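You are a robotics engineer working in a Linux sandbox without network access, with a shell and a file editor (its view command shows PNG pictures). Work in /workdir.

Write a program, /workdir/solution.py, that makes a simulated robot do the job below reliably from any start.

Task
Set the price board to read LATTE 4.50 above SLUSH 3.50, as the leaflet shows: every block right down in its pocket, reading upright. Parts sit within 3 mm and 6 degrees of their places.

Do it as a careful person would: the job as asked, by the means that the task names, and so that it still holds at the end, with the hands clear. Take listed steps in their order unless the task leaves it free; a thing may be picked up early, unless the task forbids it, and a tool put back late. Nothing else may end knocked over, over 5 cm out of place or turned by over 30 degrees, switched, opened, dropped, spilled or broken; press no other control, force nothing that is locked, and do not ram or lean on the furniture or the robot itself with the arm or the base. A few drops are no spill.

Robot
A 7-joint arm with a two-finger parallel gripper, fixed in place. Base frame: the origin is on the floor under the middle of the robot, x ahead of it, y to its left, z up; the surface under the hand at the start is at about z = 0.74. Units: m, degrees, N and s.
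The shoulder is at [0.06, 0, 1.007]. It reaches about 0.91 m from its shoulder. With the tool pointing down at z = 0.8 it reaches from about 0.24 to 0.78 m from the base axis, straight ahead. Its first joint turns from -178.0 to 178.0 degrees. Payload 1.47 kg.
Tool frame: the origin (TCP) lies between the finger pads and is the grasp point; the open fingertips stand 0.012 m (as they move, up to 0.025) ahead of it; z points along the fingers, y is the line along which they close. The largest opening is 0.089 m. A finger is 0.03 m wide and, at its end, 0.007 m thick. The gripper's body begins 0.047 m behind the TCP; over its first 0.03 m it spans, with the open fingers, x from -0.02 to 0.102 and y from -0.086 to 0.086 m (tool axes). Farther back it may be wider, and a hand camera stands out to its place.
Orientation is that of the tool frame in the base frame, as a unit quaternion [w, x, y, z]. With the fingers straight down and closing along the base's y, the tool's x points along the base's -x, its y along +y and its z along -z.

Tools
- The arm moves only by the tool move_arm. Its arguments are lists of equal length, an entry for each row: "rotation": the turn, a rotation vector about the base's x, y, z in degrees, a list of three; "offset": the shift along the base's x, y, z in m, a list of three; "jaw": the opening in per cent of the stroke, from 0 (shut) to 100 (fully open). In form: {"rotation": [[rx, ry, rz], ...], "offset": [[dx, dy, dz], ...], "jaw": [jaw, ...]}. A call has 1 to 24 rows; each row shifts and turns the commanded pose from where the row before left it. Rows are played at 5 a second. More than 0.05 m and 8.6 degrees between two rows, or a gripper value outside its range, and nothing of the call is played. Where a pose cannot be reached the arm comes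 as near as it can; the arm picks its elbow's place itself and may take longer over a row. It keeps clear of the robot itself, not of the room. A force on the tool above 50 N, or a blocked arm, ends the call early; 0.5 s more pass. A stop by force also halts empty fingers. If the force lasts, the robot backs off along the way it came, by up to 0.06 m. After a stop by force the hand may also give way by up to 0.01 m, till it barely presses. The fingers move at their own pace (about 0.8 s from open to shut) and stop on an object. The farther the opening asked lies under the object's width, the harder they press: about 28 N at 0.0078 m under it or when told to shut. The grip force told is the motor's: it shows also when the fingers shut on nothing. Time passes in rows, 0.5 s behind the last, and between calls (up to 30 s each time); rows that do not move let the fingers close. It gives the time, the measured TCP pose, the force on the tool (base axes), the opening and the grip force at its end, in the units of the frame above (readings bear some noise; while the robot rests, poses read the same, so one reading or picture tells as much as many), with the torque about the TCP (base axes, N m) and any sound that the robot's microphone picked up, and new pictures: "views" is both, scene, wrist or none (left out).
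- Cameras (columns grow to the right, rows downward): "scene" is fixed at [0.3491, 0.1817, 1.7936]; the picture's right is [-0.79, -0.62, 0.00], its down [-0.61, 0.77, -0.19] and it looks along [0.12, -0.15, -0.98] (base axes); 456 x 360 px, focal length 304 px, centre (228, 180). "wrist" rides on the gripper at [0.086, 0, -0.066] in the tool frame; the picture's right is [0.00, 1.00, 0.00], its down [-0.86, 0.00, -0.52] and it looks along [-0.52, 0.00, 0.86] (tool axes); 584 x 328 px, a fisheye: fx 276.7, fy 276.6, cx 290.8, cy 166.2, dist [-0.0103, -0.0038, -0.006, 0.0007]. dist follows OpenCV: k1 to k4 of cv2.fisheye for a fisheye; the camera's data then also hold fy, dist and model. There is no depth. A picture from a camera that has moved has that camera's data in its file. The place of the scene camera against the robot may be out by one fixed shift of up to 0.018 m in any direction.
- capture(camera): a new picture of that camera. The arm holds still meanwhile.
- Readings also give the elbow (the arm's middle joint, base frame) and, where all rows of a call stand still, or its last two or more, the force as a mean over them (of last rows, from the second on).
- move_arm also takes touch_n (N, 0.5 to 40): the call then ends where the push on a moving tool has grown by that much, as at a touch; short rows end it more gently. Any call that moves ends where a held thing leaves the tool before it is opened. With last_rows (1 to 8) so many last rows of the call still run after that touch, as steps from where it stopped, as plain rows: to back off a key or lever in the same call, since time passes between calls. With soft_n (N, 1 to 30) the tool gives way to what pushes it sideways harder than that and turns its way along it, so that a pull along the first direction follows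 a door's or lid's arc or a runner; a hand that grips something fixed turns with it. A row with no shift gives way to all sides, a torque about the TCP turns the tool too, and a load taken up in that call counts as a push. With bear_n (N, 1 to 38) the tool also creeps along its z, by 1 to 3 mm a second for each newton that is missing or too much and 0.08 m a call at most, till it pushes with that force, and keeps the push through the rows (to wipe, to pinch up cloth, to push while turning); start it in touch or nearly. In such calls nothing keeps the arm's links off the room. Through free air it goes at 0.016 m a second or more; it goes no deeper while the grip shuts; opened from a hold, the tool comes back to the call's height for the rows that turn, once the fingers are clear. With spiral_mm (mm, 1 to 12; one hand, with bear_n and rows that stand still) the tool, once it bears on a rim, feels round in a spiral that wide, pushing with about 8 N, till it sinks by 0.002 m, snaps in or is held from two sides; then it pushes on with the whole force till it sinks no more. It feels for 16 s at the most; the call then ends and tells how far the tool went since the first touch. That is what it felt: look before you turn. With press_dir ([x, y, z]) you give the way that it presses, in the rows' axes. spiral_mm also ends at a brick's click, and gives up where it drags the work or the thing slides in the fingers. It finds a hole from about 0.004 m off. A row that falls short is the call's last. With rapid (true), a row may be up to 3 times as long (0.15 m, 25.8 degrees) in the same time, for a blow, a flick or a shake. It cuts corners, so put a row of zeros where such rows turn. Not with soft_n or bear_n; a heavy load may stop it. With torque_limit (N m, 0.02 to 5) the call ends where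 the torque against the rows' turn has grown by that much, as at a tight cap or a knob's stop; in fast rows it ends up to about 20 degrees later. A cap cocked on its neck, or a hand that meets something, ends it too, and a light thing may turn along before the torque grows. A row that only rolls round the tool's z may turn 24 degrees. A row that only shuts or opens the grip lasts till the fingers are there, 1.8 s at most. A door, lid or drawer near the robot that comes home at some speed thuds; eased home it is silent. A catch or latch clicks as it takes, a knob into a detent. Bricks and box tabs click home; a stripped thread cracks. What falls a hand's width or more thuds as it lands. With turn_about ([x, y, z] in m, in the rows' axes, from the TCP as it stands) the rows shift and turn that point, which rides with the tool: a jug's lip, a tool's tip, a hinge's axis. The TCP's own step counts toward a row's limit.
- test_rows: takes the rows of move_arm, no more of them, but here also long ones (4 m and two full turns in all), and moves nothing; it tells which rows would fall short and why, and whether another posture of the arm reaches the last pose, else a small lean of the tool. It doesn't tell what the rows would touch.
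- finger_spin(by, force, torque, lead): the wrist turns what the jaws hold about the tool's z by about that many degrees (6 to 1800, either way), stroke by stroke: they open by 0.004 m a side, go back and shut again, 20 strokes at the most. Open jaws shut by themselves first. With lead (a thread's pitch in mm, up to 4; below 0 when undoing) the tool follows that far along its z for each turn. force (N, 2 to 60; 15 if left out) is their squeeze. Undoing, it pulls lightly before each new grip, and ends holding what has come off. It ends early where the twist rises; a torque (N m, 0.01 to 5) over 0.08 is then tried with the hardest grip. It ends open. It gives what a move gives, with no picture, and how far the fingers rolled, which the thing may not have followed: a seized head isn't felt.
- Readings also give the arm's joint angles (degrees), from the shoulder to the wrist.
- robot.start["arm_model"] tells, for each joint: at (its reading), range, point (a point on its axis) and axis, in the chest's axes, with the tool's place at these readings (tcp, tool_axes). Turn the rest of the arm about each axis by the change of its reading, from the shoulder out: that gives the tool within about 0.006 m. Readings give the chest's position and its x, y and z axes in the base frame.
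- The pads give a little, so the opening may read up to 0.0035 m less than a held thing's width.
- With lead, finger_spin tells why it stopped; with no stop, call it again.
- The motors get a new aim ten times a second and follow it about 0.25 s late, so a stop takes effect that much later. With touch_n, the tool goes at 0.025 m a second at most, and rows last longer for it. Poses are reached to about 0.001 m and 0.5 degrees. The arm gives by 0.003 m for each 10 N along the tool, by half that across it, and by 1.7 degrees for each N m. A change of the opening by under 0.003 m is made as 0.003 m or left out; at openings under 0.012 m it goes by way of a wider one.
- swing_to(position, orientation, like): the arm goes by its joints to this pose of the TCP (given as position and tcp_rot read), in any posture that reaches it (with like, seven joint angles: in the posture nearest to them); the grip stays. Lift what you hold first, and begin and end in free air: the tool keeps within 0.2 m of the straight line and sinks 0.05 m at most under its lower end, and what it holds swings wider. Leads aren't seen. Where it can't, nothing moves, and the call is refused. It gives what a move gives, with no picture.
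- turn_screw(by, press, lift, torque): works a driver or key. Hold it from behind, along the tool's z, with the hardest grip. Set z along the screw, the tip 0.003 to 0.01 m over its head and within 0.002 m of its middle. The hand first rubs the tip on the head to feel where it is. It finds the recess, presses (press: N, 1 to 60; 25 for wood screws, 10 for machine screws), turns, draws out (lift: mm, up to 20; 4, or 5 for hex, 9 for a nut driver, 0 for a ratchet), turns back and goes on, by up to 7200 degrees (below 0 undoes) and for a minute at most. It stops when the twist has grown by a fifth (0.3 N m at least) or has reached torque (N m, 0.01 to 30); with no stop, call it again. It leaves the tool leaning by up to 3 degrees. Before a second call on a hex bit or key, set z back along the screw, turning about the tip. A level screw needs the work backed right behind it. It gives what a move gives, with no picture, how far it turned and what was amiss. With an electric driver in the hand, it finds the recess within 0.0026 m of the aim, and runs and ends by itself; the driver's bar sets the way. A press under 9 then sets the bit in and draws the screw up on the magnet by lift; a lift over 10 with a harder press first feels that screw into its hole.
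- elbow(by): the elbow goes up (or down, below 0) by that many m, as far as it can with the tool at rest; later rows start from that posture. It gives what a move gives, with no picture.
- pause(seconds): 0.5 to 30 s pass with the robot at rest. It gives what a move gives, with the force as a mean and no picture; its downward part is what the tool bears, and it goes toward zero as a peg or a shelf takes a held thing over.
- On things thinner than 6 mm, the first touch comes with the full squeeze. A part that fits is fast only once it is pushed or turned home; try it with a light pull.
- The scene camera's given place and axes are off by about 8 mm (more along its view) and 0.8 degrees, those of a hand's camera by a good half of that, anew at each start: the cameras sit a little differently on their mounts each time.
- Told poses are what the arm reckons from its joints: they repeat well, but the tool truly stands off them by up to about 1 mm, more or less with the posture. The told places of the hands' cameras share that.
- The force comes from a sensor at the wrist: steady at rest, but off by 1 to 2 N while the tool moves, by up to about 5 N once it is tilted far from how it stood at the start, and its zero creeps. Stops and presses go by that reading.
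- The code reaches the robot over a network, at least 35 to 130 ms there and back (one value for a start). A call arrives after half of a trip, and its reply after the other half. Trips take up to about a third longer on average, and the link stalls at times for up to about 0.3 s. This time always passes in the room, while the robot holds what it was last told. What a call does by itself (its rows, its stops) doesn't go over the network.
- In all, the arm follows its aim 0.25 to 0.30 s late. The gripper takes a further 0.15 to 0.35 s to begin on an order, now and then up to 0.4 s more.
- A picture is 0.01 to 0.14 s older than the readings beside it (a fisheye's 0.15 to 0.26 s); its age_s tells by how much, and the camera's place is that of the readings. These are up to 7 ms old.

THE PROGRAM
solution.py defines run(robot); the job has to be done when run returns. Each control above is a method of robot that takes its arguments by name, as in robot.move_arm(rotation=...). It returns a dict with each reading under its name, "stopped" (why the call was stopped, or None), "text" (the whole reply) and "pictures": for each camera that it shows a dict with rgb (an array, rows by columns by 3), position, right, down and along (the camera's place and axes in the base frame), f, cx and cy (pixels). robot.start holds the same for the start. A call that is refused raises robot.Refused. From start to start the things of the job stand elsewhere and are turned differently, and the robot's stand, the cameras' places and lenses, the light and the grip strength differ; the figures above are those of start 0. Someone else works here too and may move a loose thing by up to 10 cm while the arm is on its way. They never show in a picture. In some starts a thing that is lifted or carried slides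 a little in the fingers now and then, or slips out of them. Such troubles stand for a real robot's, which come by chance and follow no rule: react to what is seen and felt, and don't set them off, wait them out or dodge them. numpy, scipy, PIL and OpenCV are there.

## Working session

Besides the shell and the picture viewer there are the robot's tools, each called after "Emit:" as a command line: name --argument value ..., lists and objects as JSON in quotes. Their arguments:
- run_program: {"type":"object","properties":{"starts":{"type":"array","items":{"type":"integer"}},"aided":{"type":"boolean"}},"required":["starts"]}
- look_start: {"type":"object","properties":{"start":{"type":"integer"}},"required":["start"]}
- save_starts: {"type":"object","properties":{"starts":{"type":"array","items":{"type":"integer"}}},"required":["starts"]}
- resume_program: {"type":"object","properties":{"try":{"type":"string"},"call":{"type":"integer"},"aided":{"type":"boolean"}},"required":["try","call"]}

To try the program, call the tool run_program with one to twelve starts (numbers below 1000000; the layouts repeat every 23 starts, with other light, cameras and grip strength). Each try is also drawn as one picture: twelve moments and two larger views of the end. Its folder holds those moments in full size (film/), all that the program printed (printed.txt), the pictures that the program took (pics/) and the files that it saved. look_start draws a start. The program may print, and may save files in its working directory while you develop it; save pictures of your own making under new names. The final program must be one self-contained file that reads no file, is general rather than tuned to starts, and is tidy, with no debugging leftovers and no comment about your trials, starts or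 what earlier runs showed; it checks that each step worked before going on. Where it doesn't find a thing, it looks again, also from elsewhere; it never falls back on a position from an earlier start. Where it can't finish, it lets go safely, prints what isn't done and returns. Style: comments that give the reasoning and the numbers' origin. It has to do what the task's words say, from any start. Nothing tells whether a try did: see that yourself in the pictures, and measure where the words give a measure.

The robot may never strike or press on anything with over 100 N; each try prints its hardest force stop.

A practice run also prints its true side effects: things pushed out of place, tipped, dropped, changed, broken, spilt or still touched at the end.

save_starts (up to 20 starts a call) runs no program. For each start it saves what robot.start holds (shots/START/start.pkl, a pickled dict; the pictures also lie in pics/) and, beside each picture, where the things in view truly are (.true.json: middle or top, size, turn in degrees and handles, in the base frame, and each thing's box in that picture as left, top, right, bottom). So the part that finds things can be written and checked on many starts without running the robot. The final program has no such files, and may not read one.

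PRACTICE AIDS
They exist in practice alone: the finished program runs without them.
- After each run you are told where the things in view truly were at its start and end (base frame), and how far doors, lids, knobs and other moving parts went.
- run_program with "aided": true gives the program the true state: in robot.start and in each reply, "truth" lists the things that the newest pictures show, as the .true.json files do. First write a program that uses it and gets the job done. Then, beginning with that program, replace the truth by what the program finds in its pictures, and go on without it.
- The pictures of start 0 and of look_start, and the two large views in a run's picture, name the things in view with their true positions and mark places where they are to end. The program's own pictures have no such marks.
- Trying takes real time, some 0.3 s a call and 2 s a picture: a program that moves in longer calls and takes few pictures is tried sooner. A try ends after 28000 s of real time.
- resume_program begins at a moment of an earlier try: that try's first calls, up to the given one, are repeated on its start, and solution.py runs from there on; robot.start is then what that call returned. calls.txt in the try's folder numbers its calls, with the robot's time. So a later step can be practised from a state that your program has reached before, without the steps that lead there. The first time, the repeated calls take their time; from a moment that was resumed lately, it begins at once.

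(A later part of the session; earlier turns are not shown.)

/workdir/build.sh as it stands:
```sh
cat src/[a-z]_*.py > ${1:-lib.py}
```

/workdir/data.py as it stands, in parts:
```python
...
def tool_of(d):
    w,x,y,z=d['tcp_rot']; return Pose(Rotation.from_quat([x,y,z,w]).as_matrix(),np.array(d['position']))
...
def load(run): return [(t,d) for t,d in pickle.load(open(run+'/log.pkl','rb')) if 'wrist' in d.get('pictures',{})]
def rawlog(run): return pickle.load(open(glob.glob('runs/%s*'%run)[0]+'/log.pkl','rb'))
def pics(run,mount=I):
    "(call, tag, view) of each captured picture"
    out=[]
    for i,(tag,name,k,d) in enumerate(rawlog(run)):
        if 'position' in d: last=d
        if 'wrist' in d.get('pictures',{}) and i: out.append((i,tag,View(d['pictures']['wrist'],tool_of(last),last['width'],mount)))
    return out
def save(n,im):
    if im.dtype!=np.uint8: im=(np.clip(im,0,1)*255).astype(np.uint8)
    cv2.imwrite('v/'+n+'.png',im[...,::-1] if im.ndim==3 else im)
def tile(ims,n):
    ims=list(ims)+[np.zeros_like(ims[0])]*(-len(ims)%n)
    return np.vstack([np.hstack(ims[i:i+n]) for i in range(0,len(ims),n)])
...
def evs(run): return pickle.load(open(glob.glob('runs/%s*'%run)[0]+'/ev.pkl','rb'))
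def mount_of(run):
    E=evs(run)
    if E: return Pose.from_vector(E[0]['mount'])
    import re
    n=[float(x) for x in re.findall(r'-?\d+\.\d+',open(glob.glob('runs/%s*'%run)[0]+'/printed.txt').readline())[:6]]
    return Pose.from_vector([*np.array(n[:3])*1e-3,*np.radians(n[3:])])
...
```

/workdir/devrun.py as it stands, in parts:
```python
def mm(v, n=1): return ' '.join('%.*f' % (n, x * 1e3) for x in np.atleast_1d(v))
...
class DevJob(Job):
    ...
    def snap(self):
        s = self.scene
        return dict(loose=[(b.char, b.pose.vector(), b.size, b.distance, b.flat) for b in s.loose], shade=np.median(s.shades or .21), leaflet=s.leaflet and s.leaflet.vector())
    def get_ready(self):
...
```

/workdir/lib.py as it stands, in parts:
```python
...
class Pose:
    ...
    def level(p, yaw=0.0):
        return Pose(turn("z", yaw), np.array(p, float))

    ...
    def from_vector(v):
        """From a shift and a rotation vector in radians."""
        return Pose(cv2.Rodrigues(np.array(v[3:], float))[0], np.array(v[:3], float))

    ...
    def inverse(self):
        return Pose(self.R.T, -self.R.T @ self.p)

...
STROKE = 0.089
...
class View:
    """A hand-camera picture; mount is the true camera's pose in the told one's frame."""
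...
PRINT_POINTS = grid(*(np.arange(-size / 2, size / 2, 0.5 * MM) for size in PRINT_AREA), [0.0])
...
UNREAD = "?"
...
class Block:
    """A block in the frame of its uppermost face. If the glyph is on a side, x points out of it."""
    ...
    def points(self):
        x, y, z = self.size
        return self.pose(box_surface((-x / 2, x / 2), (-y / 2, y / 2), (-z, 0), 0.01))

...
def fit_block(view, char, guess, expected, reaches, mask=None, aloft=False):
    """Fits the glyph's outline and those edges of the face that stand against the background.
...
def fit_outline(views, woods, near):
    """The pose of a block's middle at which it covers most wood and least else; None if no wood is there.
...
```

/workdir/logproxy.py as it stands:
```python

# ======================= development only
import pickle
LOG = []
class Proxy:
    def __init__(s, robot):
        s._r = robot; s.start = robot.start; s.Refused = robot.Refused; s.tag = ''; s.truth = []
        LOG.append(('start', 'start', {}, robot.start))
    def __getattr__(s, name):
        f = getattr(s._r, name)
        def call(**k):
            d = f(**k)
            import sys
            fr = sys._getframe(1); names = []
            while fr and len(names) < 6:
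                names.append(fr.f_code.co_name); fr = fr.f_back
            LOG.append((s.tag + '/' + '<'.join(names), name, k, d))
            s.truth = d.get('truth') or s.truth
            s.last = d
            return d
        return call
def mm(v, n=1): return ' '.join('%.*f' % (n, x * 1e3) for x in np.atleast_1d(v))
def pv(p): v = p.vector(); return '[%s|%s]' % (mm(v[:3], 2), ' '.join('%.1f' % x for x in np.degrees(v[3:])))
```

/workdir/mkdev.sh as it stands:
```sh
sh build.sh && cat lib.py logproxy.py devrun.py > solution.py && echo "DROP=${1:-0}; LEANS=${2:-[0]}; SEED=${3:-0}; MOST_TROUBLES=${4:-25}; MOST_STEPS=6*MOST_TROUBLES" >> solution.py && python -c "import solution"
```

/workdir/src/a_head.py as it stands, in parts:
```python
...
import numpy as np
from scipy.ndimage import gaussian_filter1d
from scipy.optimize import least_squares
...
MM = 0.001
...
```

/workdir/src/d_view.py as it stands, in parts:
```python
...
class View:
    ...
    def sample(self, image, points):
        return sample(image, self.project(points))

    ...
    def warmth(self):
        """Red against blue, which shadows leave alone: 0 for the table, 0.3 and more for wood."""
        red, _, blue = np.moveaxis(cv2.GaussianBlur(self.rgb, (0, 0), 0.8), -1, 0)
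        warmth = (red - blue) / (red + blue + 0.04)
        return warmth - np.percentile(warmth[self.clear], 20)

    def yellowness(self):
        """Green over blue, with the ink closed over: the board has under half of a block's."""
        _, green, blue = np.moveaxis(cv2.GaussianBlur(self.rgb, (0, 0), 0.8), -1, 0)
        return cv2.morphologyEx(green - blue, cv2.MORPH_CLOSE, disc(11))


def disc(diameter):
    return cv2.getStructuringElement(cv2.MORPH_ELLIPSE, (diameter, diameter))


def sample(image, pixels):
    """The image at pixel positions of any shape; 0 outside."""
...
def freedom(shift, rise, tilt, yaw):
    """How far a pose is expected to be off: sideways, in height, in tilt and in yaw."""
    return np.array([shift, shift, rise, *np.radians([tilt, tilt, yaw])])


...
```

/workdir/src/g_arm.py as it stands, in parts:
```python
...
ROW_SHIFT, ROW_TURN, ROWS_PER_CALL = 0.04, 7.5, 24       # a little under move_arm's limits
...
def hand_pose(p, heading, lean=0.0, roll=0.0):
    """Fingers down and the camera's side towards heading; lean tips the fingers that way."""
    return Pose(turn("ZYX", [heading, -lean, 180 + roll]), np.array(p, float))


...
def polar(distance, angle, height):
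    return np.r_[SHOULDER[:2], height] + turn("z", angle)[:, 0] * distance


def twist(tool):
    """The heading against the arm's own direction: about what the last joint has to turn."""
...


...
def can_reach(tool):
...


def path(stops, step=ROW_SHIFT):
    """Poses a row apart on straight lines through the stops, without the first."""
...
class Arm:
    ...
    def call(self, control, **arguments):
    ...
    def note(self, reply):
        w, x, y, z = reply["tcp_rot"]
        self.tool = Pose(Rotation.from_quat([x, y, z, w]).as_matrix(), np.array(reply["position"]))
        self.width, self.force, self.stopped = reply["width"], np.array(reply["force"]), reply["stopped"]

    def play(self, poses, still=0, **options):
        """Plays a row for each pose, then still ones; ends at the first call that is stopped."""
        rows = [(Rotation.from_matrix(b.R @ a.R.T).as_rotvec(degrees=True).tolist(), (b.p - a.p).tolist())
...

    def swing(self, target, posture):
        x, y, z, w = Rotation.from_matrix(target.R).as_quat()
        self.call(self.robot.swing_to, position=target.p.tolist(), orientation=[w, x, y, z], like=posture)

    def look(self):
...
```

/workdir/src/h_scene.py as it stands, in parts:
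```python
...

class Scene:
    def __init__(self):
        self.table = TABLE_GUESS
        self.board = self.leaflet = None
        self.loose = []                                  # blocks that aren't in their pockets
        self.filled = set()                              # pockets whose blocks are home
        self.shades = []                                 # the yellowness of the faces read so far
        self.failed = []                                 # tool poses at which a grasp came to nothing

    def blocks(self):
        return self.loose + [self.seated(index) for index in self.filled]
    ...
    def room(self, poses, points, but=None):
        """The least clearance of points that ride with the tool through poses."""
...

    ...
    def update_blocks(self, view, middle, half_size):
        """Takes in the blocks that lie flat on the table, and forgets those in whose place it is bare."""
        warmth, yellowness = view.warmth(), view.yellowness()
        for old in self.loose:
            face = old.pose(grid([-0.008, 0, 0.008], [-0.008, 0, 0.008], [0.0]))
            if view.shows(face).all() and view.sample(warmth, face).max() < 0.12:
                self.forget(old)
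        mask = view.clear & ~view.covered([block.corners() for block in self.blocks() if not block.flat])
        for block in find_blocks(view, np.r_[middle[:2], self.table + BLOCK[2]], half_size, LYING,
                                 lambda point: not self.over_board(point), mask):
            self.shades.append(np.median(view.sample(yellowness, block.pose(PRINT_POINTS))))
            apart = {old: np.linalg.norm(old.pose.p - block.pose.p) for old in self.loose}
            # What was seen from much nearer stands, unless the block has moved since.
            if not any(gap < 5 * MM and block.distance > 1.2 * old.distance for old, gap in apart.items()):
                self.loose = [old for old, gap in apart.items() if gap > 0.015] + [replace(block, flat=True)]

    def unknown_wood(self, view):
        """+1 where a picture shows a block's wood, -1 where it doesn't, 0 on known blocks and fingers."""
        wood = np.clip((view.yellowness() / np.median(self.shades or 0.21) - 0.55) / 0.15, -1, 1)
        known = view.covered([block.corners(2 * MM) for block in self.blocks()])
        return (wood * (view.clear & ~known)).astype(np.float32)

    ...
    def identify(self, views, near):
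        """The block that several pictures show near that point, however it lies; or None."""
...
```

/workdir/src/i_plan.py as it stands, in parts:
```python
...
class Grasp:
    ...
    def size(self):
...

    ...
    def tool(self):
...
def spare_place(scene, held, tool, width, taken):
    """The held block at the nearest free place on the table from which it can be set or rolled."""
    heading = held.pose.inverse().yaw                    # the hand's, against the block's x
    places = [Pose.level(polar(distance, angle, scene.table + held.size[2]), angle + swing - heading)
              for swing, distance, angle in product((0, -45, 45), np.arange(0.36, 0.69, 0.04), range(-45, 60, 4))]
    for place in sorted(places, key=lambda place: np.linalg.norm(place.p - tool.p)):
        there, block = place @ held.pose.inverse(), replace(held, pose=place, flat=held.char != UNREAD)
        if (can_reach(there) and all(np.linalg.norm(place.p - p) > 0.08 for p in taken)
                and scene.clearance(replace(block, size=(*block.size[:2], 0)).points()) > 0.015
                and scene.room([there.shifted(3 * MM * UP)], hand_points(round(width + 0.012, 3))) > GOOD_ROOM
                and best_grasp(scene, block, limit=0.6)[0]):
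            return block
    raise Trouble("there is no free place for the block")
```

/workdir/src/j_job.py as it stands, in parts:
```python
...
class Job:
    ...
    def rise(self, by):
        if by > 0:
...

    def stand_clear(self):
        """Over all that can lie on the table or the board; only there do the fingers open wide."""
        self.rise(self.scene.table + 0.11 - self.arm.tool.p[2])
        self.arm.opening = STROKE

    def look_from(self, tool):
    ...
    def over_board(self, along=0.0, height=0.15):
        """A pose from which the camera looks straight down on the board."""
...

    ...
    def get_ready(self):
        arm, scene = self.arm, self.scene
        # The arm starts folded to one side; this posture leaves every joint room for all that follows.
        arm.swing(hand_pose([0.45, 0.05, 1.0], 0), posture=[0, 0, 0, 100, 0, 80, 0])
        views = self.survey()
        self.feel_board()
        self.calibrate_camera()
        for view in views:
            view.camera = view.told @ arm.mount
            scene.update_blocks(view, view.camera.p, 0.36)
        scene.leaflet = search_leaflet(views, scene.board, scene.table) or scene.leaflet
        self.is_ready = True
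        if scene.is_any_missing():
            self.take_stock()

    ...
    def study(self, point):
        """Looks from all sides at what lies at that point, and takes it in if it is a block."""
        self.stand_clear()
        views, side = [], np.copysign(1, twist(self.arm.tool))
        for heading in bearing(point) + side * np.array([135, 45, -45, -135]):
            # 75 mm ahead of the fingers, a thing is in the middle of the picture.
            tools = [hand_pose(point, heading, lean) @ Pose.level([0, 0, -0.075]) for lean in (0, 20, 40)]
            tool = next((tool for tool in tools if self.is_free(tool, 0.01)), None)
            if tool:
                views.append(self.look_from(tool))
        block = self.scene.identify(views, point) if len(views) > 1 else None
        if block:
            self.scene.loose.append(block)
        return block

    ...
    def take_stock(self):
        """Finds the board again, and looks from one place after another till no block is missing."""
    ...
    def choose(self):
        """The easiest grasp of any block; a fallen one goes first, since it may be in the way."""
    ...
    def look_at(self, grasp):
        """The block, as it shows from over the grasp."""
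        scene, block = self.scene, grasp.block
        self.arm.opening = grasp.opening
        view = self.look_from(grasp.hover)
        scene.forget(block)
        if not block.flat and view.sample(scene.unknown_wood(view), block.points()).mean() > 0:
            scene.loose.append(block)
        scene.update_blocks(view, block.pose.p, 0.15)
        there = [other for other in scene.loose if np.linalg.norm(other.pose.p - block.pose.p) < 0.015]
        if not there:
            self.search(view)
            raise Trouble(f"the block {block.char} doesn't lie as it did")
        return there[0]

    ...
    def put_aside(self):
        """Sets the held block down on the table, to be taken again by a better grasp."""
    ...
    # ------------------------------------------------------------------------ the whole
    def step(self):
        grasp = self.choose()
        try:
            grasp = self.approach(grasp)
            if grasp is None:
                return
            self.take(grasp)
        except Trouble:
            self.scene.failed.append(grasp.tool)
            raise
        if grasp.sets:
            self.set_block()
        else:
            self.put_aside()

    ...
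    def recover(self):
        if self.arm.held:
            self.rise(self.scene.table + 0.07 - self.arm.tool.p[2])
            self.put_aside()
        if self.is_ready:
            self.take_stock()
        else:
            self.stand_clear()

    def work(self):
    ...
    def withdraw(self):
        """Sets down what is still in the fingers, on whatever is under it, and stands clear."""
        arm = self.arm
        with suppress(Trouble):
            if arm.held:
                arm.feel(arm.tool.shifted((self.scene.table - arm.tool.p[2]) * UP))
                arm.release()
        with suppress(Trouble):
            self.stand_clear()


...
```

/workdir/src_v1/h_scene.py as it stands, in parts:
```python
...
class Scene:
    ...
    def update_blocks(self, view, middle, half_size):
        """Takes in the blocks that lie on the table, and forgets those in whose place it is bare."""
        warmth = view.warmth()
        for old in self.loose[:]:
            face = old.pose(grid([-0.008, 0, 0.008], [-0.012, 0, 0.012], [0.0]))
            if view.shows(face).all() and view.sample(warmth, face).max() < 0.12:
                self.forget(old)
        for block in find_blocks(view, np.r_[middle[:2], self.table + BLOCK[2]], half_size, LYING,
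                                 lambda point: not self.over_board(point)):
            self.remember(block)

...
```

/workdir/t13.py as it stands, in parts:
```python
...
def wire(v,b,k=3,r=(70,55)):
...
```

View /workdir/v/a.png

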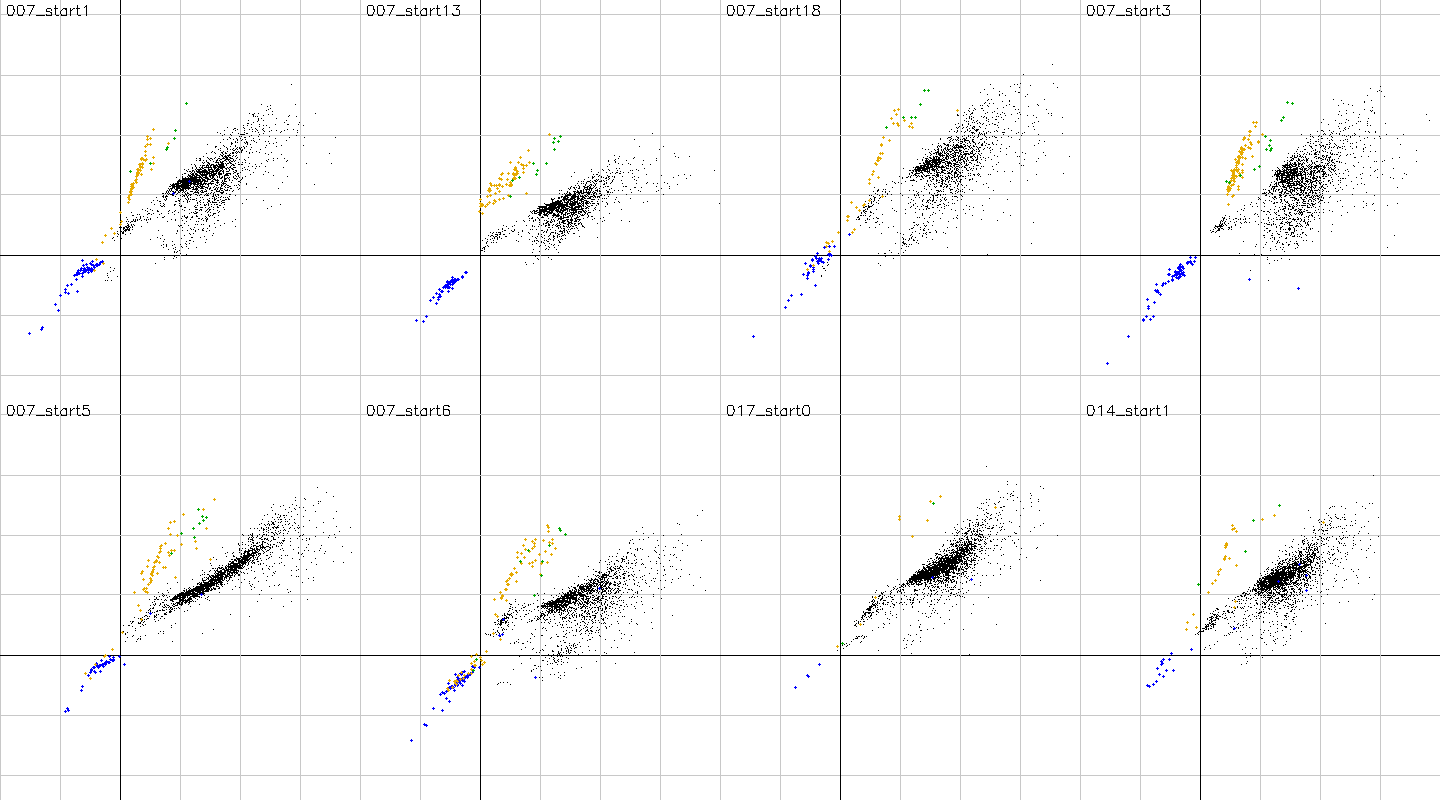

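```bash
cd /workdir && cat > t17.py <<'EOF'
from data import *
def wood(v):
    r,g,b=np.moveaxis(np.log(cv2.GaussianBlur(v.rgb,(0,0),1.2)+.05),-1,0); y=g-b-.8*(r-g)
    y=y-np.median(y[v.clear])
    return np.clip((y-.07)/.03,-1,1)
ims=[]
for run,ii in (('007_start1',(3,)),('007_start13',(2,8)),('007_start18',(9,)),('007_start3',(7,)),('007_start5',(12,)),('017_start0',(30,)),('014_start1',(140,))):
    L=pickle.load(open('runs/%s/log.pkl'%run,'rb')); V=[]
    for e in L:
        d=e[-1]
        if 'position' in d: last=d
        if 'wrist' in d.get('pictures',{}) and d.get('truth'): V.append(View(d['pictures']['wrist'],tool_of(last),last['width'],I))
    for i in ii:
        v=V[i]; w=wood(v); ims+=[v.rgb,np.dstack([(w*v.clear+1)/2]*3)]
save('a',cv2.resize(tile(ims,4),None,fx=.75,fy=.75,interpolation=cv2.INTER_AREA))
EOF
python t17.py
```

```text
(no output)
```

View /workdir/v/a.png

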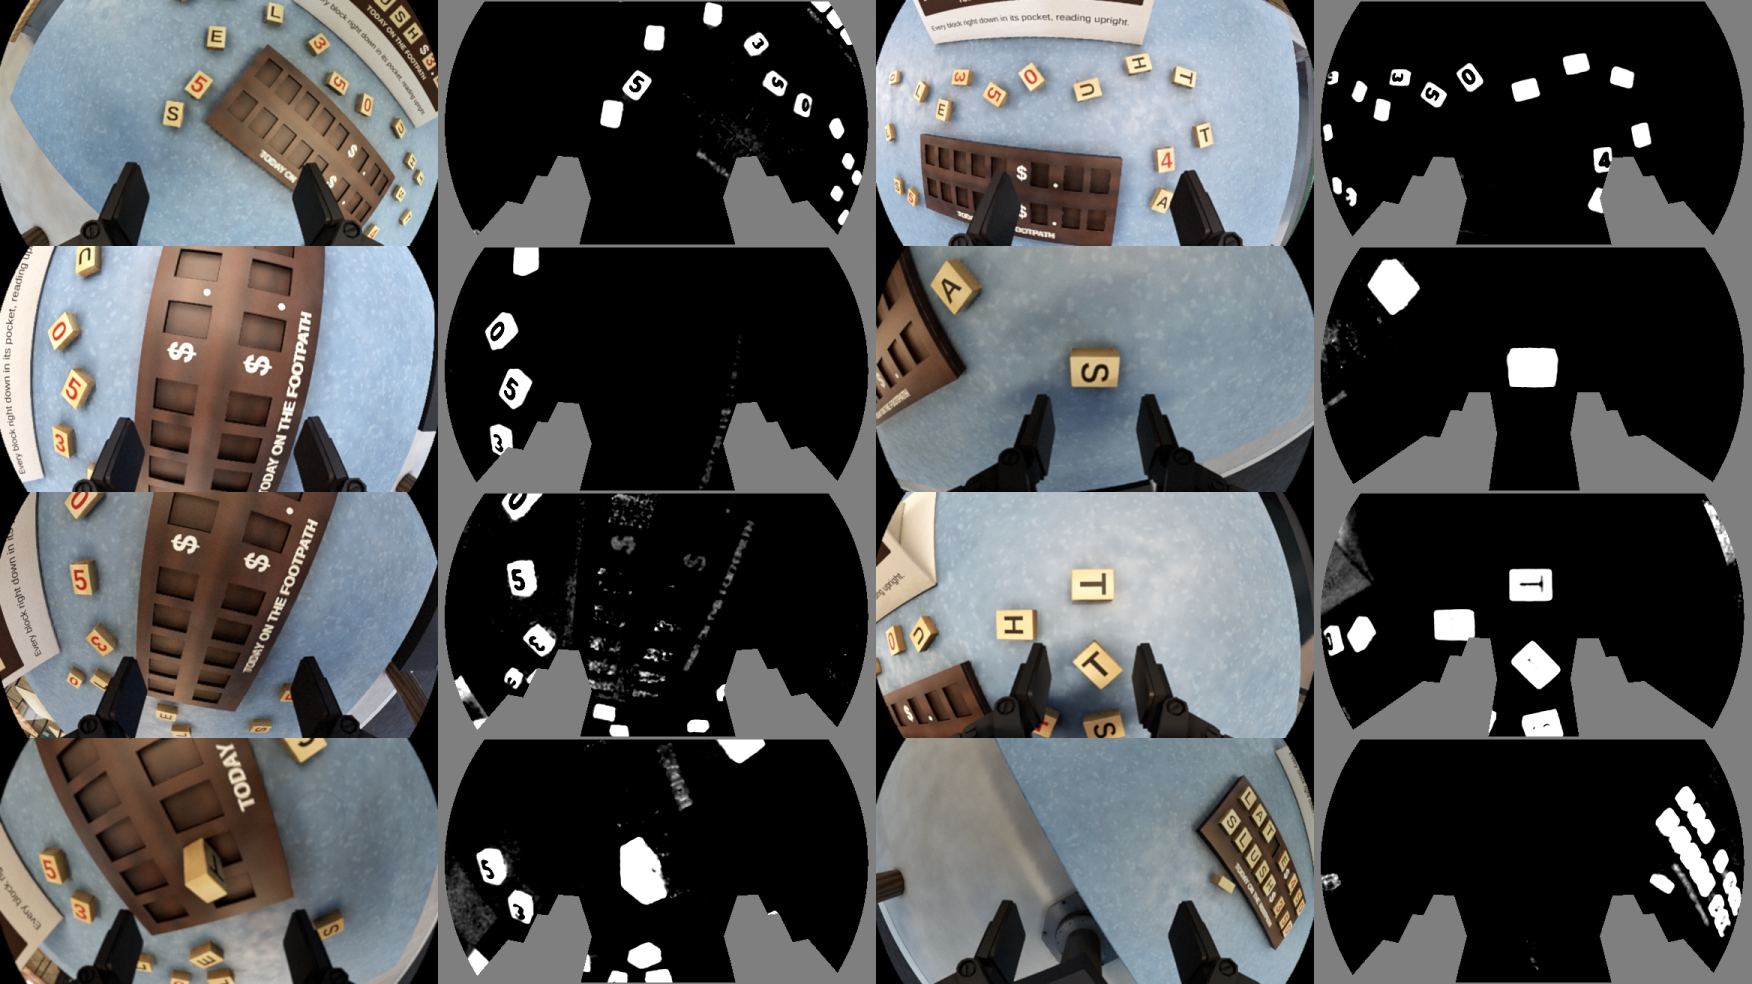

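```bash
cd /workdir && python - <<'EOF'
import re
def sub(f,a,b,n=1):
    s=open('src/'+f).read(); assert s.count(a)>=1,(f,a); open('src/'+f,'w').write(s.replace(a,b) if n==0 else s.replace(a,b,n))
sub('a_head.py','from scipy.ndimage import gaussian_filter1d','from scipy.ndimage import binary_fill_holes, gaussian_filter1d')
s=open('src/d_view.py').read(); i=s.index('    def yellowness'); j=s.index('def disc')
open('src/d_view.py','w').write(s[:i]+'''    def block_wood(self):
        """The pixels that show blocks, lit or shaded.

        In logarithms of colour ratios, the table, the board and its print lie along one line
        of slope 0.8, and a block's wood 0.12 to 0.25 above it. Red ink leaves holes.
        """
        red, green, blue = np.moveaxis(np.log(cv2.GaussianBlur(self.rgb, (0, 0), 1.2) + 0.05), -1, 0)
        above = (green - blue) - 0.8 * (red - green)
        return binary_fill_holes(above > np.median(above[self.clear]) + 0.08)


'''+s[j:])
sub('h_scene.py','''        self.shades = []                                 # the yellowness of the faces read so far
''','')
sub('h_scene.py','warmth, yellowness = view.warmth(), view.yellowness()','warmth = view.warmth()')
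sub('h_scene.py','''lambda point: not self.over_board(point), mask):
            self.shades.append(np.median(view.sample(yellowness, block.pose(PRINT_POINTS))))
''','''lambda point: not self.over_board(point, 0.008), mask):
            if not lies_as_read(view, block):
                continue
''')
sub('h_scene.py','''        wood = np.clip((view.yellowness() / np.median(self.shades or 0.21) - 0.55) / 0.15, -1, 1)
''','')
sub('h_scene.py','return (wood * (view.clear & ~known)).astype(np.float32)','return (np.where(view.block_wood(), 1, -1) * (view.clear & ~known)).astype(np.float32)')
sub('h_scene.py','''

class Scene:''','''

def lies_as_read(view, block):
    """One that lies higher or aslant is told by a free fit, which is good to 1 % and 5 degrees."""
    free = fit_block(view, block.char, block.pose, freedom(0.02, 0.02, 12, 5), (3, 2, 2, 1.5)).pose
    return np.linalg.norm(free.p - view.camera.p) > 0.97 * block.distance and free.tilt < 12


class Scene:''')
sub('g_arm.py','''        self.width, self.force, self.stopped = reply["width"], np.array(reply["force"]), reply["stopped"]
''','''        self.width, self.force, self.stopped = reply["width"], np.array(reply["force"]), reply["stopped"]
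        # Long ways leave the elbow to one side or the wrist bent over, with joints near their ends.
        self.is_wound = abs(reply["joint angles"][2]) > 60 or abs(reply["joint angles"][4]) > 90
''')
sub('g_arm.py','''    def swing(self, target, posture):
        x, y, z, w = Rotation.from_matrix(target.R).as_quat()
        self.call(self.robot.swing_to, position=target.p.tolist(), orientation=[w, x, y, z], like=posture)
''','''    def unwind(self):
        """Into the posture that leaves every joint most room. The swing is made high over the table."""
        rest = hand_pose([0.45, 0.05, 1.0], 0)
        self.play(path([self.tool, Pose(self.tool.R, rest.p)]))
        x, y, z, w = Rotation.from_matrix(rest.R).as_quat()
        self.call(self.robot.swing_to, position=rest.p.tolist(), orientation=[w, x, y, z],
                  like=[0, 0, 0, 100, 0, 80, 0])
''')
sub('j_job.py','''        self.rise(self.scene.table + 0.11 - self.arm.tool.p[2])
        self.arm.opening = STROKE
''','''        arm = self.arm
        with suppress(Trouble):                          # a wound arm may fall short
            self.rise(self.scene.table + 0.11 - arm.tool.p[2])
        if not arm.held:
            arm.opening = STROKE
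        if arm.is_wound:
            arm.unwind()
''')
sub('j_job.py','''        # The arm starts folded to one side; this posture leaves every joint room for all that follows.
        arm.swing(hand_pose([0.45, 0.05, 1.0], 0), posture=[0, 0, 0, 100, 0, 80, 0])
''','''        arm.unwind()
''')
sub('j_job.py','''        if not block.flat and view.sample(scene.unknown_wood(view), block.points()).mean() > 0:''','''        if not block.flat and view.sample(scene.unknown_wood(view), block.points()).mean() > -0.1:''')
sub('j_job.py','''    def step(self):
        grasp = self.choose()
''','''    def step(self):
        if self.arm.is_wound:
            self.stand_clear()
        grasp = self.choose()
''')
sub('j_job.py','''        if self.arm.held:
            self.rise(self.scene.table + 0.07 - self.arm.tool.p[2])
            self.put_aside()
        if self.is_ready:
            self.take_stock()
        else:
            self.stand_clear()
''','''        self.stand_clear()
        if self.arm.held:
            self.put_aside()
        if self.is_ready:
            self.take_stock()
''')
s=open('src/i_plan.py').read(); i=s.index('    heading = held.pose.inverse().yaw'); j=s.index('        if (can_reach(there) and all')
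open('src/i_plan.py','w').write(s[:i]+'''    # Rolling is easiest on the wrist when it goes across the arm's direction.
    yaws = (90, -90) if held.char == UNREAD else np.array([0, -45, 45]) - held.pose.inverse().yaw
    # These keep 0.1 m and more inside the edges of the table.
    places = [Pose.level(polar(distance, angle, scene.table + held.size[2]), angle + yaw)
              for yaw, distance, angle in product(yaws, np.arange(0.36, 0.65, 0.04), range(-40, 45, 4))]

    def way(place):
        there = place @ held.pose.inverse()
        return np.linalg.norm(there.p - tool.p) + abs(twist(there) - twist(tool)) * MM

    for place in sorted(places, key=way):
        there, block = place @ held.pose.inverse(), replace(held, pose=place, flat=held.char != UNREAD)
'''+s[j:])
s=open('devrun.py').read().replace(", shade=np.median(s.shades or .21)",""); open('devrun.py','w').write(s)
EOF
sh build.sh && python - <<'EOF'
import sys; sys.path.insert(0,'/workdir')
from data import *
for run in ('014_start1','014_start6','017_start0'):
    J=np.array([d['joint angles'] for t,n,k,d in rawlog(run)[2:] if 'joint angles' in d]); print(run,np.percentile(J,[0,5,50,95,100],axis=0).round()[:,[2,4]].T)
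print(rawlog('017_start0')[0][3].keys())
EOF
cat > t18.py <<'EOF'
from t13 import *
run=sys.argv[1]; P={i:v for i,t,v in pics(run,mount_of(run))}; E=[e for e in evs(run) if e['kind']=='study']; L=rawlog(run); ims=[]
sel=[int(a) for a in sys.argv[2:]]
for e in E:
    if sel and e['first'] not in sel: continue
    s=Scene(); s.table=e['table']; s.board=Pose.from_vector(e['board']); s.filled=set(e['filled'])
    s.loose=[Block(c,Pose.from_vector(p),sz,d,f) for c,p,sz,d,f in e['loose']]
    ii=[i for i in P if e['first']<=i<=e['call']]; V=[P[i] for i in ii]
    if len(V)<2: continue
    box=fit_outline(V,[s.unknown_wood(v) for v in V],e['point']); T=[x for i in ii for x in L[i][3]['truth'] if 'block' in x['name']]
    b=s.identify(V,e['point'])
    if box is None: print(e['first'],None); continue
    x=min(T,key=lambda x:np.linalg.norm(x['centre']-box.p))
    print(e['first'],'box err',mm(box.p-x['centre']),'tilt %.0f true %.0f'%(box.tilt,x['tilt']),'yaw %.0f true %.0f'%(box.yaw,x['yaw']),'|',b.char,mm(b.size,0),'%.0f %.0f'%(b.pose.yaw,b.pose.tilt),b.flat)
    if len(ims)<20: ims+=[wire(v,b,2) for v in (V*2)[:4]]
save('a',tile(ims,4))
EOF
time python t18.py 017_start0
```

```text
014_start1 [[-103.  -13.   16.   50.   59.]
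 [ -75.  -42.  -12.   12.   43.]]
014_start6 [[-22. -10.  17.  37.  41.]
 [-47. -28. -10.  10.  35.]]
017_start0 [[-107.  -99.    8.   84.   94.]
 [-176. -113.  -66.   -3.   14.]]
dict_keys(['stopped', 'text', 't', 'position', 'tcp_rot', 'force', 'torque', 'width', 'gripper_force', 'joint angles', 'elbow', 'chest position', 'chest axes', 'truth', 'pictures', 'arm_model'])
47 box err 0.8 -0.3 -2.1 tilt 9 true 0 yaw 0 true -1 | 5 28 38 18 -4 0 False
55 box err 0.7 0.5 -1.4 tilt 2 true 0 yaw 0 true -1 | S 28 38 18 -1 1 False
96 box err -0.4 -1.0 -0.2 tilt 89 true 90 yaw 101 true -80 | ? 18 28 38 -169 16 False
118 box err -0.6 -0.4 -0.4 tilt 89 true 90 yaw 35 true 35 | ? 18 28 38 -55 0 False
132 box err -0.6 -0.4 -0.4 tilt 89 true 90 yaw -145 true 35 | ? 18 28 38 -55 0 False
146 box err -0.5 -0.2 -0.3 tilt 89 true 90 yaw -145 true 35 | ? 18 28 38 -55 0 False
166 box err -0.9 -0.5 -0.6 tilt 89 true 90 yaw 80 true 80 | ? 18 28 38 -10 0 False
181 box err -1.0 -0.7 -0.6 tilt 89 true 90 yaw -100 true 80 | ? 18 28 38 -10 0 False
195 box err -1.0 -0.6 -0.3 tilt 89 true 90 yaw -101 true 80 | ? 18 28 38 -11 0 False
215 box err -0.6 0.3 -0.5 tilt 89 true 90 yaw 169 true 170 | ? 18 28 38 79 0 False
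230 box err -0.6 0.3 -0.8 tilt 90 true 90 yaw -11 true 170 | ? 18 28 38 79 0 False
243 box err -0.6 0.3 -0.3 tilt 90 true 90 yaw -10 true 170 | ? 18 28 38 80 0 False
264 box err -0.7 -0.8 -0.6 tilt 90 true 90 yaw -42 true 137 | ? 18 28 38 48 0 False
real	0m16.209s
user	0m15.401s
sys	0m2.299s
```

```bash
cd /workdir && time python t6.py
```

```text
0 0 - roll(0.40 0.40)..........0[q1 l10 s0 k0 o9 0.08][q2 l10 s0 k0 o9 0.19][q2 l20 s0 k0 o9 0.14][q3 l20 s0 k0 o9 0.13] 0s
1 0 - roll(0.40 0.40)........0.[q1 l10 s0 k0 o9 0.11][q1 l10 s0 k0 o9 0.26][q1 l20 s0 k0 o9 0.22][q2 l40 s0 k0 o9 0.19][q2 l50 s0 k0 o9 0.21] 1s
2 0 - roll(0.36 0.36)..............[q1 l10 s0 k0 o9 0.10] 0s
3 0 - roll(0.40 0.36)............[q2 l10 s0 k0 o9 0.15][q2 l10 s0 k0 o9 0.09][q3 l40 s0 k0 o9 0.21] 0s
4 0 - roll(0.60 0.60).............[q1 l10 s0 k0 o9 0.11][q1 l10 s0 k0 o9 0.09] 0s
5 0 - roll(0.40 0.40)............[q1 l10 s0 k0 o9 0.14][q2 l10 s0 k0 o9 0.10][q2 l30 s0 k0 o9 0.17] 0s
6 0 - roll(0.44 0.44)..........[q1 l10 s0 k0 o9 0.12][q1 l10 s0 k0 o9 0.19][q1 l20 s0 k0 o9 0.18][q2 l20 s0 k0 o9 0.15][q3 l50 s0 k-12 o9 0.24] 1s
7 0 - roll(0.36 0.60).............[q1 l10 s0 k0 o9 0.09][q2 l20 s0 k0 o9 0.13] 0s
8 0 - roll(0.40 0.36)............1.[q1 l10 s0 k0 o9 0.10] 0s
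9 0 - roll(0.60 0.60).............[q1 l10 s0 k0 o9 0.09][q2 l20 s0 k0 o9 0.15] 0s
10 0 - roll(0.60 0.60)............... 0s
11 0 - roll(0.36 0.36).............1[q2 l20 s0 k0 o9 0.13] 0s
12 0 - roll(0.36 0.36).............[q1 l10 s0 k0 o9 0.09][q3 l10 s0 k0 o9 0.10] 0s
13 0 - roll(0.40 0.40)............[q2 l10 s0 k0 o9 0.16][q1 l10 s0 k0 o9 0.12][q2 l50 s0 k0 o9 0.22] 0s
14 0 - roll(0.56 0.60)..............[q3 l20 s0 k0 o9 0.16] 0s
15 0 - roll(0.52 0.52)............[q1 l10 s0 k0 o9 0.16][q2 l10 s0 k0 o9 0.12][q3 l40 s0 k0 o9 0.22] 0s
16 0 - roll(0.44 0.40).........[q1 l10 s0 k0 o9 0.25][q2 l10 s0 k0 o9 0.11][q1 l10 s0 k0 o9 0.09][q0 l10 s0 k0 o9 0.19][q1 l20 s0 k0 o9 0.17][q2 l40 s0 k0 o9 0.16] 1s
17 0 - roll(0.60 0.60)..............[q3 l20 s0 k0 o9 0.15] 0s
18 0 - roll(0.52 0.44)...........1[q1 l10 s0 k0 o9 0.14][q1 l20 s0 k0 o9 0.14][q3 l40 s0 k0 o9 0.23] 0s
19 0 - roll(0.36 0.36)...........0[q3 l10 s0 k0 o9 0.15][q2 l20 s0 k0 o9 0.14][q2 l20 s0 k0 o9 0.13] 0s
20 0 - roll(0.48 0.60)............[q2 l10 s0 k0 o9 0.11][q2 l40 s0 k0 o9 0.20][q3 l50 s0 k0 o9 0.19] 1s
21 0 - roll(0.36 0.36)............[q1 l10 s0 k0 o9 0.09][q1 l20 s0 k0 o9 0.12][q3 l20 s0 k0 o9 0.12] 0s
22 0 - roll(0.36 0.36)............... 0s
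real	0m8.889s
user	0m8.847s
sys	0m0.075s
```

```bash
cd /workdir && python - <<'EOF'
def sub(f,a,b):
    s=open('src/'+f).read(); assert s.count(a)==1,(f,a); open('src/'+f,'w').write(s.replace(a,b))
sub('g_arm.py','self.play(path([self.tool, Pose(self.tool.R, rest.p)]))','self.play([Pose(self.tool.R, p) for p in np.linspace(self.tool.p, rest.p, ROWS_PER_CALL)])')
EOF
cat > ed.py <<'EOF'
def sub(f,a,b):
    s=open('src/'+f).read(); assert s.count(a)==1,(f,s.count(a),a); open('src/'+f,'w').write(s.replace(a,b))
EOF
sh mkdev.sh
```

```text
(no output)
```

Emit:
run_program --starts '[1,2,4,16]' --aided true

```text
start 1: the program ran to its end; ended at 661 s after 382 calls; force stops 0; side effects: none; picture: runs/019_start1/film.png
truly, at the start (base frame, m): price board middle [0.59, 0.184, 0.751], turned -90.0 degrees; letter block middle [0.734, 0.403, 0.749], turned -62.0 degrees; letter block middle [0.453, 0.061, 0.749], turned -101.0 degrees; letter block middle [0.733, -0.131, 0.749], turned 180.0 degrees; letter block middle [0.633, -0.179, 0.749], turned -103.0 degrees; letter block middle [0.63, 0.45, 0.749], turned -57.0 degrees; number block middle [0.542, -0.068, 0.749], turned -87.0 degrees; number block middle [0.709, 0.239, 0.749], turned -171.0 degrees; number block middle [0.725, 0.506, 0.749], turned -179.0 degrees; letter block middle [0.656, -0.076, 0.749], turned -177.0 degrees; letter block middle [0.674, 0.558, 0.749], turned -106.0 degrees; letter block middle [0.757, 0.046, 0.749], turned -9.0 degrees; letter block middle [0.49, 0.426, 0.749], turned -61.0 degrees; letter block middle [0.734, -0.053, 0.749], turned -176.0 degrees; number block middle [0.743, 0.309, 0.749], turned -106.0 degrees; number block middle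 [0.55, 0.422, 0.749], turned -89.0 degrees
truly, at the end (base frame, m): price board middle [0.584, 0.183, 0.751], turned -90.0 degrees; letter block middle [0.627, 0.347, 0.765], turned -90.0 degrees; letter block middle [0.627, 0.306, 0.764], turned -90.0 degrees; letter block middle [0.627, 0.225, 0.764], turned -91.0 degrees; letter block middle [0.627, 0.265, 0.764], turned -91.0 degrees; letter block middle [0.626, 0.183, 0.764], turned -90.0 degrees; number block middle [0.626, 0.112, 0.764], turned -90.0 degrees; number block middle [0.626, 0.059, 0.764], turned -90.0 degrees; number block middle [0.558, 0.019, 0.764], turned 89.0 degrees; letter block middle [0.559, 0.348, 0.764], turned -90.0 degrees; letter block middle [0.559, 0.307, 0.764], turned -91.0 degrees; letter block middle [0.559, 0.266, 0.764], turned -91.0 degrees; letter block middle [0.558, 0.224, 0.765], turned -90.0 degrees; letter block middle [0.558, 0.184, 0.764], turned -91.0 degrees; number block middle [0.558, 0.113, 0.764], turned -90.0 degrees; number block middle [0.558, 0.059, 0.764], turned -91.0 degrees
misfit 1.7 ready 28 16  804 184 Looking again: the block A doesn't lie as it did.
|36 T . |54 0 . |71 A . |88 4 . |105 5 . |122 H . |139 S . |156 T . |173 S . |189 5 . |207 U q1 l0 s0 k0 o9 |217 U . |232 E q1 l10 s0 k0 o9 |242 E . |259 3 q1 l20 s0 k0 o9 |269 3 . |286 L q1 l20 s0 k0 o9 |296 L Looking again: the block slipped out of the fingers.
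|305 L . |322 L q2 l40 s0 k0 o9 |333 L . |349 0 q2 l50 s0 k0 o9 |363 0 SLID [0.04 -0.32 -4.80|-0.1 0.9 -0.0] . Done: the board reads LATTE 4.50 above SLUSH 3.50.

start 2: the program ran to its end; ended at 542 s after 307 calls; force stops 0; side effects: none; picture: runs/019_start2/film.png
truly, at the start (base frame, m): price board middle [0.559, 0.002, 0.751], turned -95.0 degrees; letter block middle [0.767, 0.164, 0.749], turned -92.0 degrees; letter block middle [0.404, -0.218, 0.749], turned -49.0 degrees; letter block middle [0.666, -0.378, 0.749], turned 166.0 degrees; letter block middle [0.577, -0.308, 0.749], turned -97.0 degrees; letter block middle [0.624, 0.241, 0.749], turned -66.0 degrees; number block middle [0.53, -0.246, 0.749], turned 0.0 degrees; number block middle [0.724, 0.067, 0.749], turned -147.0 degrees; number block middle [0.658, 0.34, 0.749], turned 135.0 degrees; letter block middle [0.515, -0.376, 0.749], turned -160.0 degrees; letter block middle [0.694, 0.217, 0.749], turned -121.0 degrees; letter block middle [0.703, -0.117, 0.749], turned -1.0 degrees; letter block middle [0.531, 0.318, 0.749], turned -67.0 degrees; letter block middle [0.651, -0.254, 0.749], turned 170.0 degrees; number block middle [0.704, 0.145, 0.749], turned -92.0 degrees; number block middle [0.402, 0.203, 0.749], turned -137.0 degrees
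truly, at the end (base frame, m): price board middle [0.551, 0.001, 0.751], turned -94.0 degrees; letter block middle [0.534, 0.126, 0.764], turned -95.0 degrees; letter block middle [0.602, 0.122, 0.764], turned -94.0 degrees; letter block middle [0.596, 0.04, 0.764], turned -95.0 degrees; letter block middle [0.599, 0.081, 0.764], turned -95.0 degrees; letter block middle [0.593, -0.001, 0.764], turned -94.0 degrees; number block middle [0.588, -0.072, 0.764], turned -93.0 degrees; number block middle [0.517, -0.12, 0.764], turned -94.0 degrees; number block middle [0.514, -0.161, 0.764], turned -94.0 degrees; letter block middle [0.537, 0.167, 0.765], turned -94.0 degrees; letter block middle [0.604, 0.162, 0.764], turned -94.0 degrees; letter block middle [0.531, 0.085, 0.764], turned -94.0 degrees; letter block middle [0.528, 0.044, 0.764], turned -94.0 degrees; letter block middle [0.525, 0.004, 0.764], turned -94.0 degrees; number block middle [0.52, -0.067, 0.764], turned -94.0 degrees; number block middle [0.585, -0.125, 0.764], turned -94.0 degrees
misfit 0.8 ready 28 16  776 -120 |30 5 . |46 E . |61 A . |78 S . |94 4 . |111 H . |129 3 . |147 0 . |165 S . |182 L . |197 T . |213 0 . |231 T . |248 U . |263 5 . |278 L q1 l10 s0 k0 o9 |288 L . Done: the board reads LATTE 4.50 above SLUSH 3.50.

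start 4: the program ran to its end; ended at 576 s after 342 calls; force stops 0; side effects: none; picture: runs/019_start4/film.png
truly, at the start (base frame, m): price board middle [0.511, 0.004, 0.751], turned -97.0 degrees; letter block middle [0.786, 0.166, 0.749], turned -101.0 degrees; letter block middle [0.429, -0.244, 0.749], turned -90.0 degrees; letter block middle [0.71, -0.33, 0.749], turned -180.0 degrees; letter block middle [0.515, -0.274, 0.749], turned -91.0 degrees; letter block middle [0.698, 0.173, 0.749], turned -105.0 degrees; number block middle [0.578, -0.246, 0.749], turned -65.0 degrees; number block middle [0.686, 0.057, 0.749], turned 171.0 degrees; number block middle [0.652, 0.33, 0.749], turned -164.0 degrees; letter block middle [0.492, -0.338, 0.749], turned -173.0 degrees; letter block middle [0.703, 0.23, 0.749], turned -67.0 degrees; letter block middle [0.721, -0.151, 0.749], turned -2.0 degrees; letter block middle [0.564, 0.322, 0.749], turned -113.0 degrees; letter block middle [0.641, -0.263, 0.749], turned 56.0 degrees; number block middle [0.718, 0.122, 0.749], turned -89.0 degrees; number block middle [0.472, 0.25, 0.749], turned -132.0 degrees
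truly, at the end (base frame, m): price board middle [0.501, 0.004, 0.751], turned -96.0 degrees; letter block middle [0.488, 0.13, 0.764], turned -96.0 degrees; letter block middle [0.556, 0.123, 0.764], turned -96.0 degrees; letter block middle [0.547, 0.041, 0.764], turned -96.0 degrees; letter block middle [0.551, 0.082, 0.764], turned -96.0 degrees; letter block middle [0.543, 0.0, 0.764], turned -96.0 degrees; number block middle [0.535, -0.07, 0.764], turned -96.0 degrees; number block middle [0.53, -0.123, 0.764], turned -96.0 degrees; number block middle [0.458, -0.157, 0.764], turned 84.0 degrees; letter block middle [0.492, 0.17, 0.765], turned -97.0 degrees; letter block middle [0.56, 0.163, 0.764], turned -96.0 degrees; letter block middle [0.484, 0.089, 0.764], turned -96.0 degrees; letter block middle [0.479, 0.048, 0.764], turned -97.0 degrees; letter block middle [0.475, 0.007, 0.764], turned -97.0 degrees; number block middle [0.467, -0.063, 0.764], turned -96.0 degrees; number block middle [0.462, -0.116, 0.764], turned -96.0 degrees
misfit 1.9 ready 28 16  768 -80 |32 A . |49 S . |66 4 . |84 0 . |102 5 . |117 5 . |133 S . |148 0 . |165 T SLID [-0.19 0.08 -4.06|-0.1 -0.5 -0.1] . |182 H . |197 E . |214 L . |236 3 . |254 U q1 l0 s0 k0 o9 |264 U . |280 T q1 l10 s0 k0 o9 |290 T .SLID [0.08 -0.01 -3.53|-0.1 0.0 -0.1] . |313 L q1 l40 s-14 k0 o9 |323 L . Done: the board reads LATTE 4.50 above SLUSH 3.50.

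start 16: the program ran to its end; ended at 722 s after 410 calls; force stops 0; side effects: none; picture: runs/019_start16/film.png
truly, at the start (base frame, m): price board middle [0.613, 0.099, 0.751], turned -86.0 degrees; letter block middle [0.773, 0.341, 0.749], turned -88.0 degrees; letter block middle [0.454, -0.096, 0.749], turned -85.0 degrees; letter block middle [0.703, -0.227, 0.749], turned 170.0 degrees; letter block middle [0.623, -0.256, 0.749], turned -97.0 degrees; letter block middle [0.655, 0.36, 0.749], turned -116.0 degrees; number block middle [0.638, -0.156, 0.749], turned -79.0 degrees; number block middle [0.765, 0.15, 0.749], turned -156.0 degrees; number block middle [0.718, 0.463, 0.749], turned 172.0 degrees; letter block middle [0.53, -0.178, 0.749], turned 81.0 degrees; letter block middle [0.656, 0.455, 0.749], turned -105.0 degrees; letter block middle [0.756, -0.054, 0.749], turned -31.0 degrees; letter block middle [0.594, 0.456, 0.749], turned -89.0 degrees; letter block middle [0.767, -0.164, 0.749], turned -127.0 degrees; number block middle [0.767, 0.246, 0.749], turned -11.0 degrees; number block middle [0.464, 0.253, 0.749], turned -89.0 degrees
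truly, at the end (base frame, m): price board middle [0.609, 0.098, 0.751], turned -87.0 degrees; letter block middle [0.576, 0.22, 0.764], turned -87.0 degrees; letter block middle [0.643, 0.224, 0.764], turned -87.0 degrees; letter block middle [0.648, 0.142, 0.764], turned -88.0 degrees; letter block middle [0.646, 0.183, 0.764], turned -87.0 degrees; letter block middle [0.65, 0.101, 0.764], turned -87.0 degrees; number block middle [0.655, 0.03, 0.764], turned -87.0 degrees; number block middle [0.59, -0.027, 0.764], turned -87.0 degrees; number block middle [0.593, -0.067, 0.764], turned 93.0 degrees; letter block middle [0.58, 0.138, 0.764], turned -87.0 degrees; letter block middle [0.641, 0.265, 0.764], turned -87.0 degrees; letter block middle [0.578, 0.179, 0.764], turned -87.0 degrees; letter block middle [0.573, 0.261, 0.765], turned -87.0 degrees; letter block middle [0.583, 0.097, 0.764], turned 94.0 degrees; number block middle [0.587, 0.026, 0.764], turned -87.0 degrees; number block middle [0.658, -0.023, 0.764], turned -87.0 degrees
misfit 0.7 study36(A h18 t0 z749 true t0 err 0 -1 0) ready 44 16  828 80 |46 T . |62 T Looking again: the fingers didn't get the block T.
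|70 S . |85 5 . |100 A . |117 4 . |133 T . |151 E . |167 S . |191 0 . |209 U q1 l0 s0 k0 o9 |219 U . |236 5 q1 l10 s0 k0 o9 |246 5 . |261 L q2 l10 s0 k0 o9 |272 L .P |296 3 q0 l10 s0 k0 o9 |306 3 . |322 H q0 l10 s0 k0 o9 |332 H . |347 L q1 l20 s0 k0 o9 |357 L .P |379 0 q2 l40 s0 k0 o9 |393 0 . Done: the board reads LATTE 4.50 above SLUSH 3.50.
```

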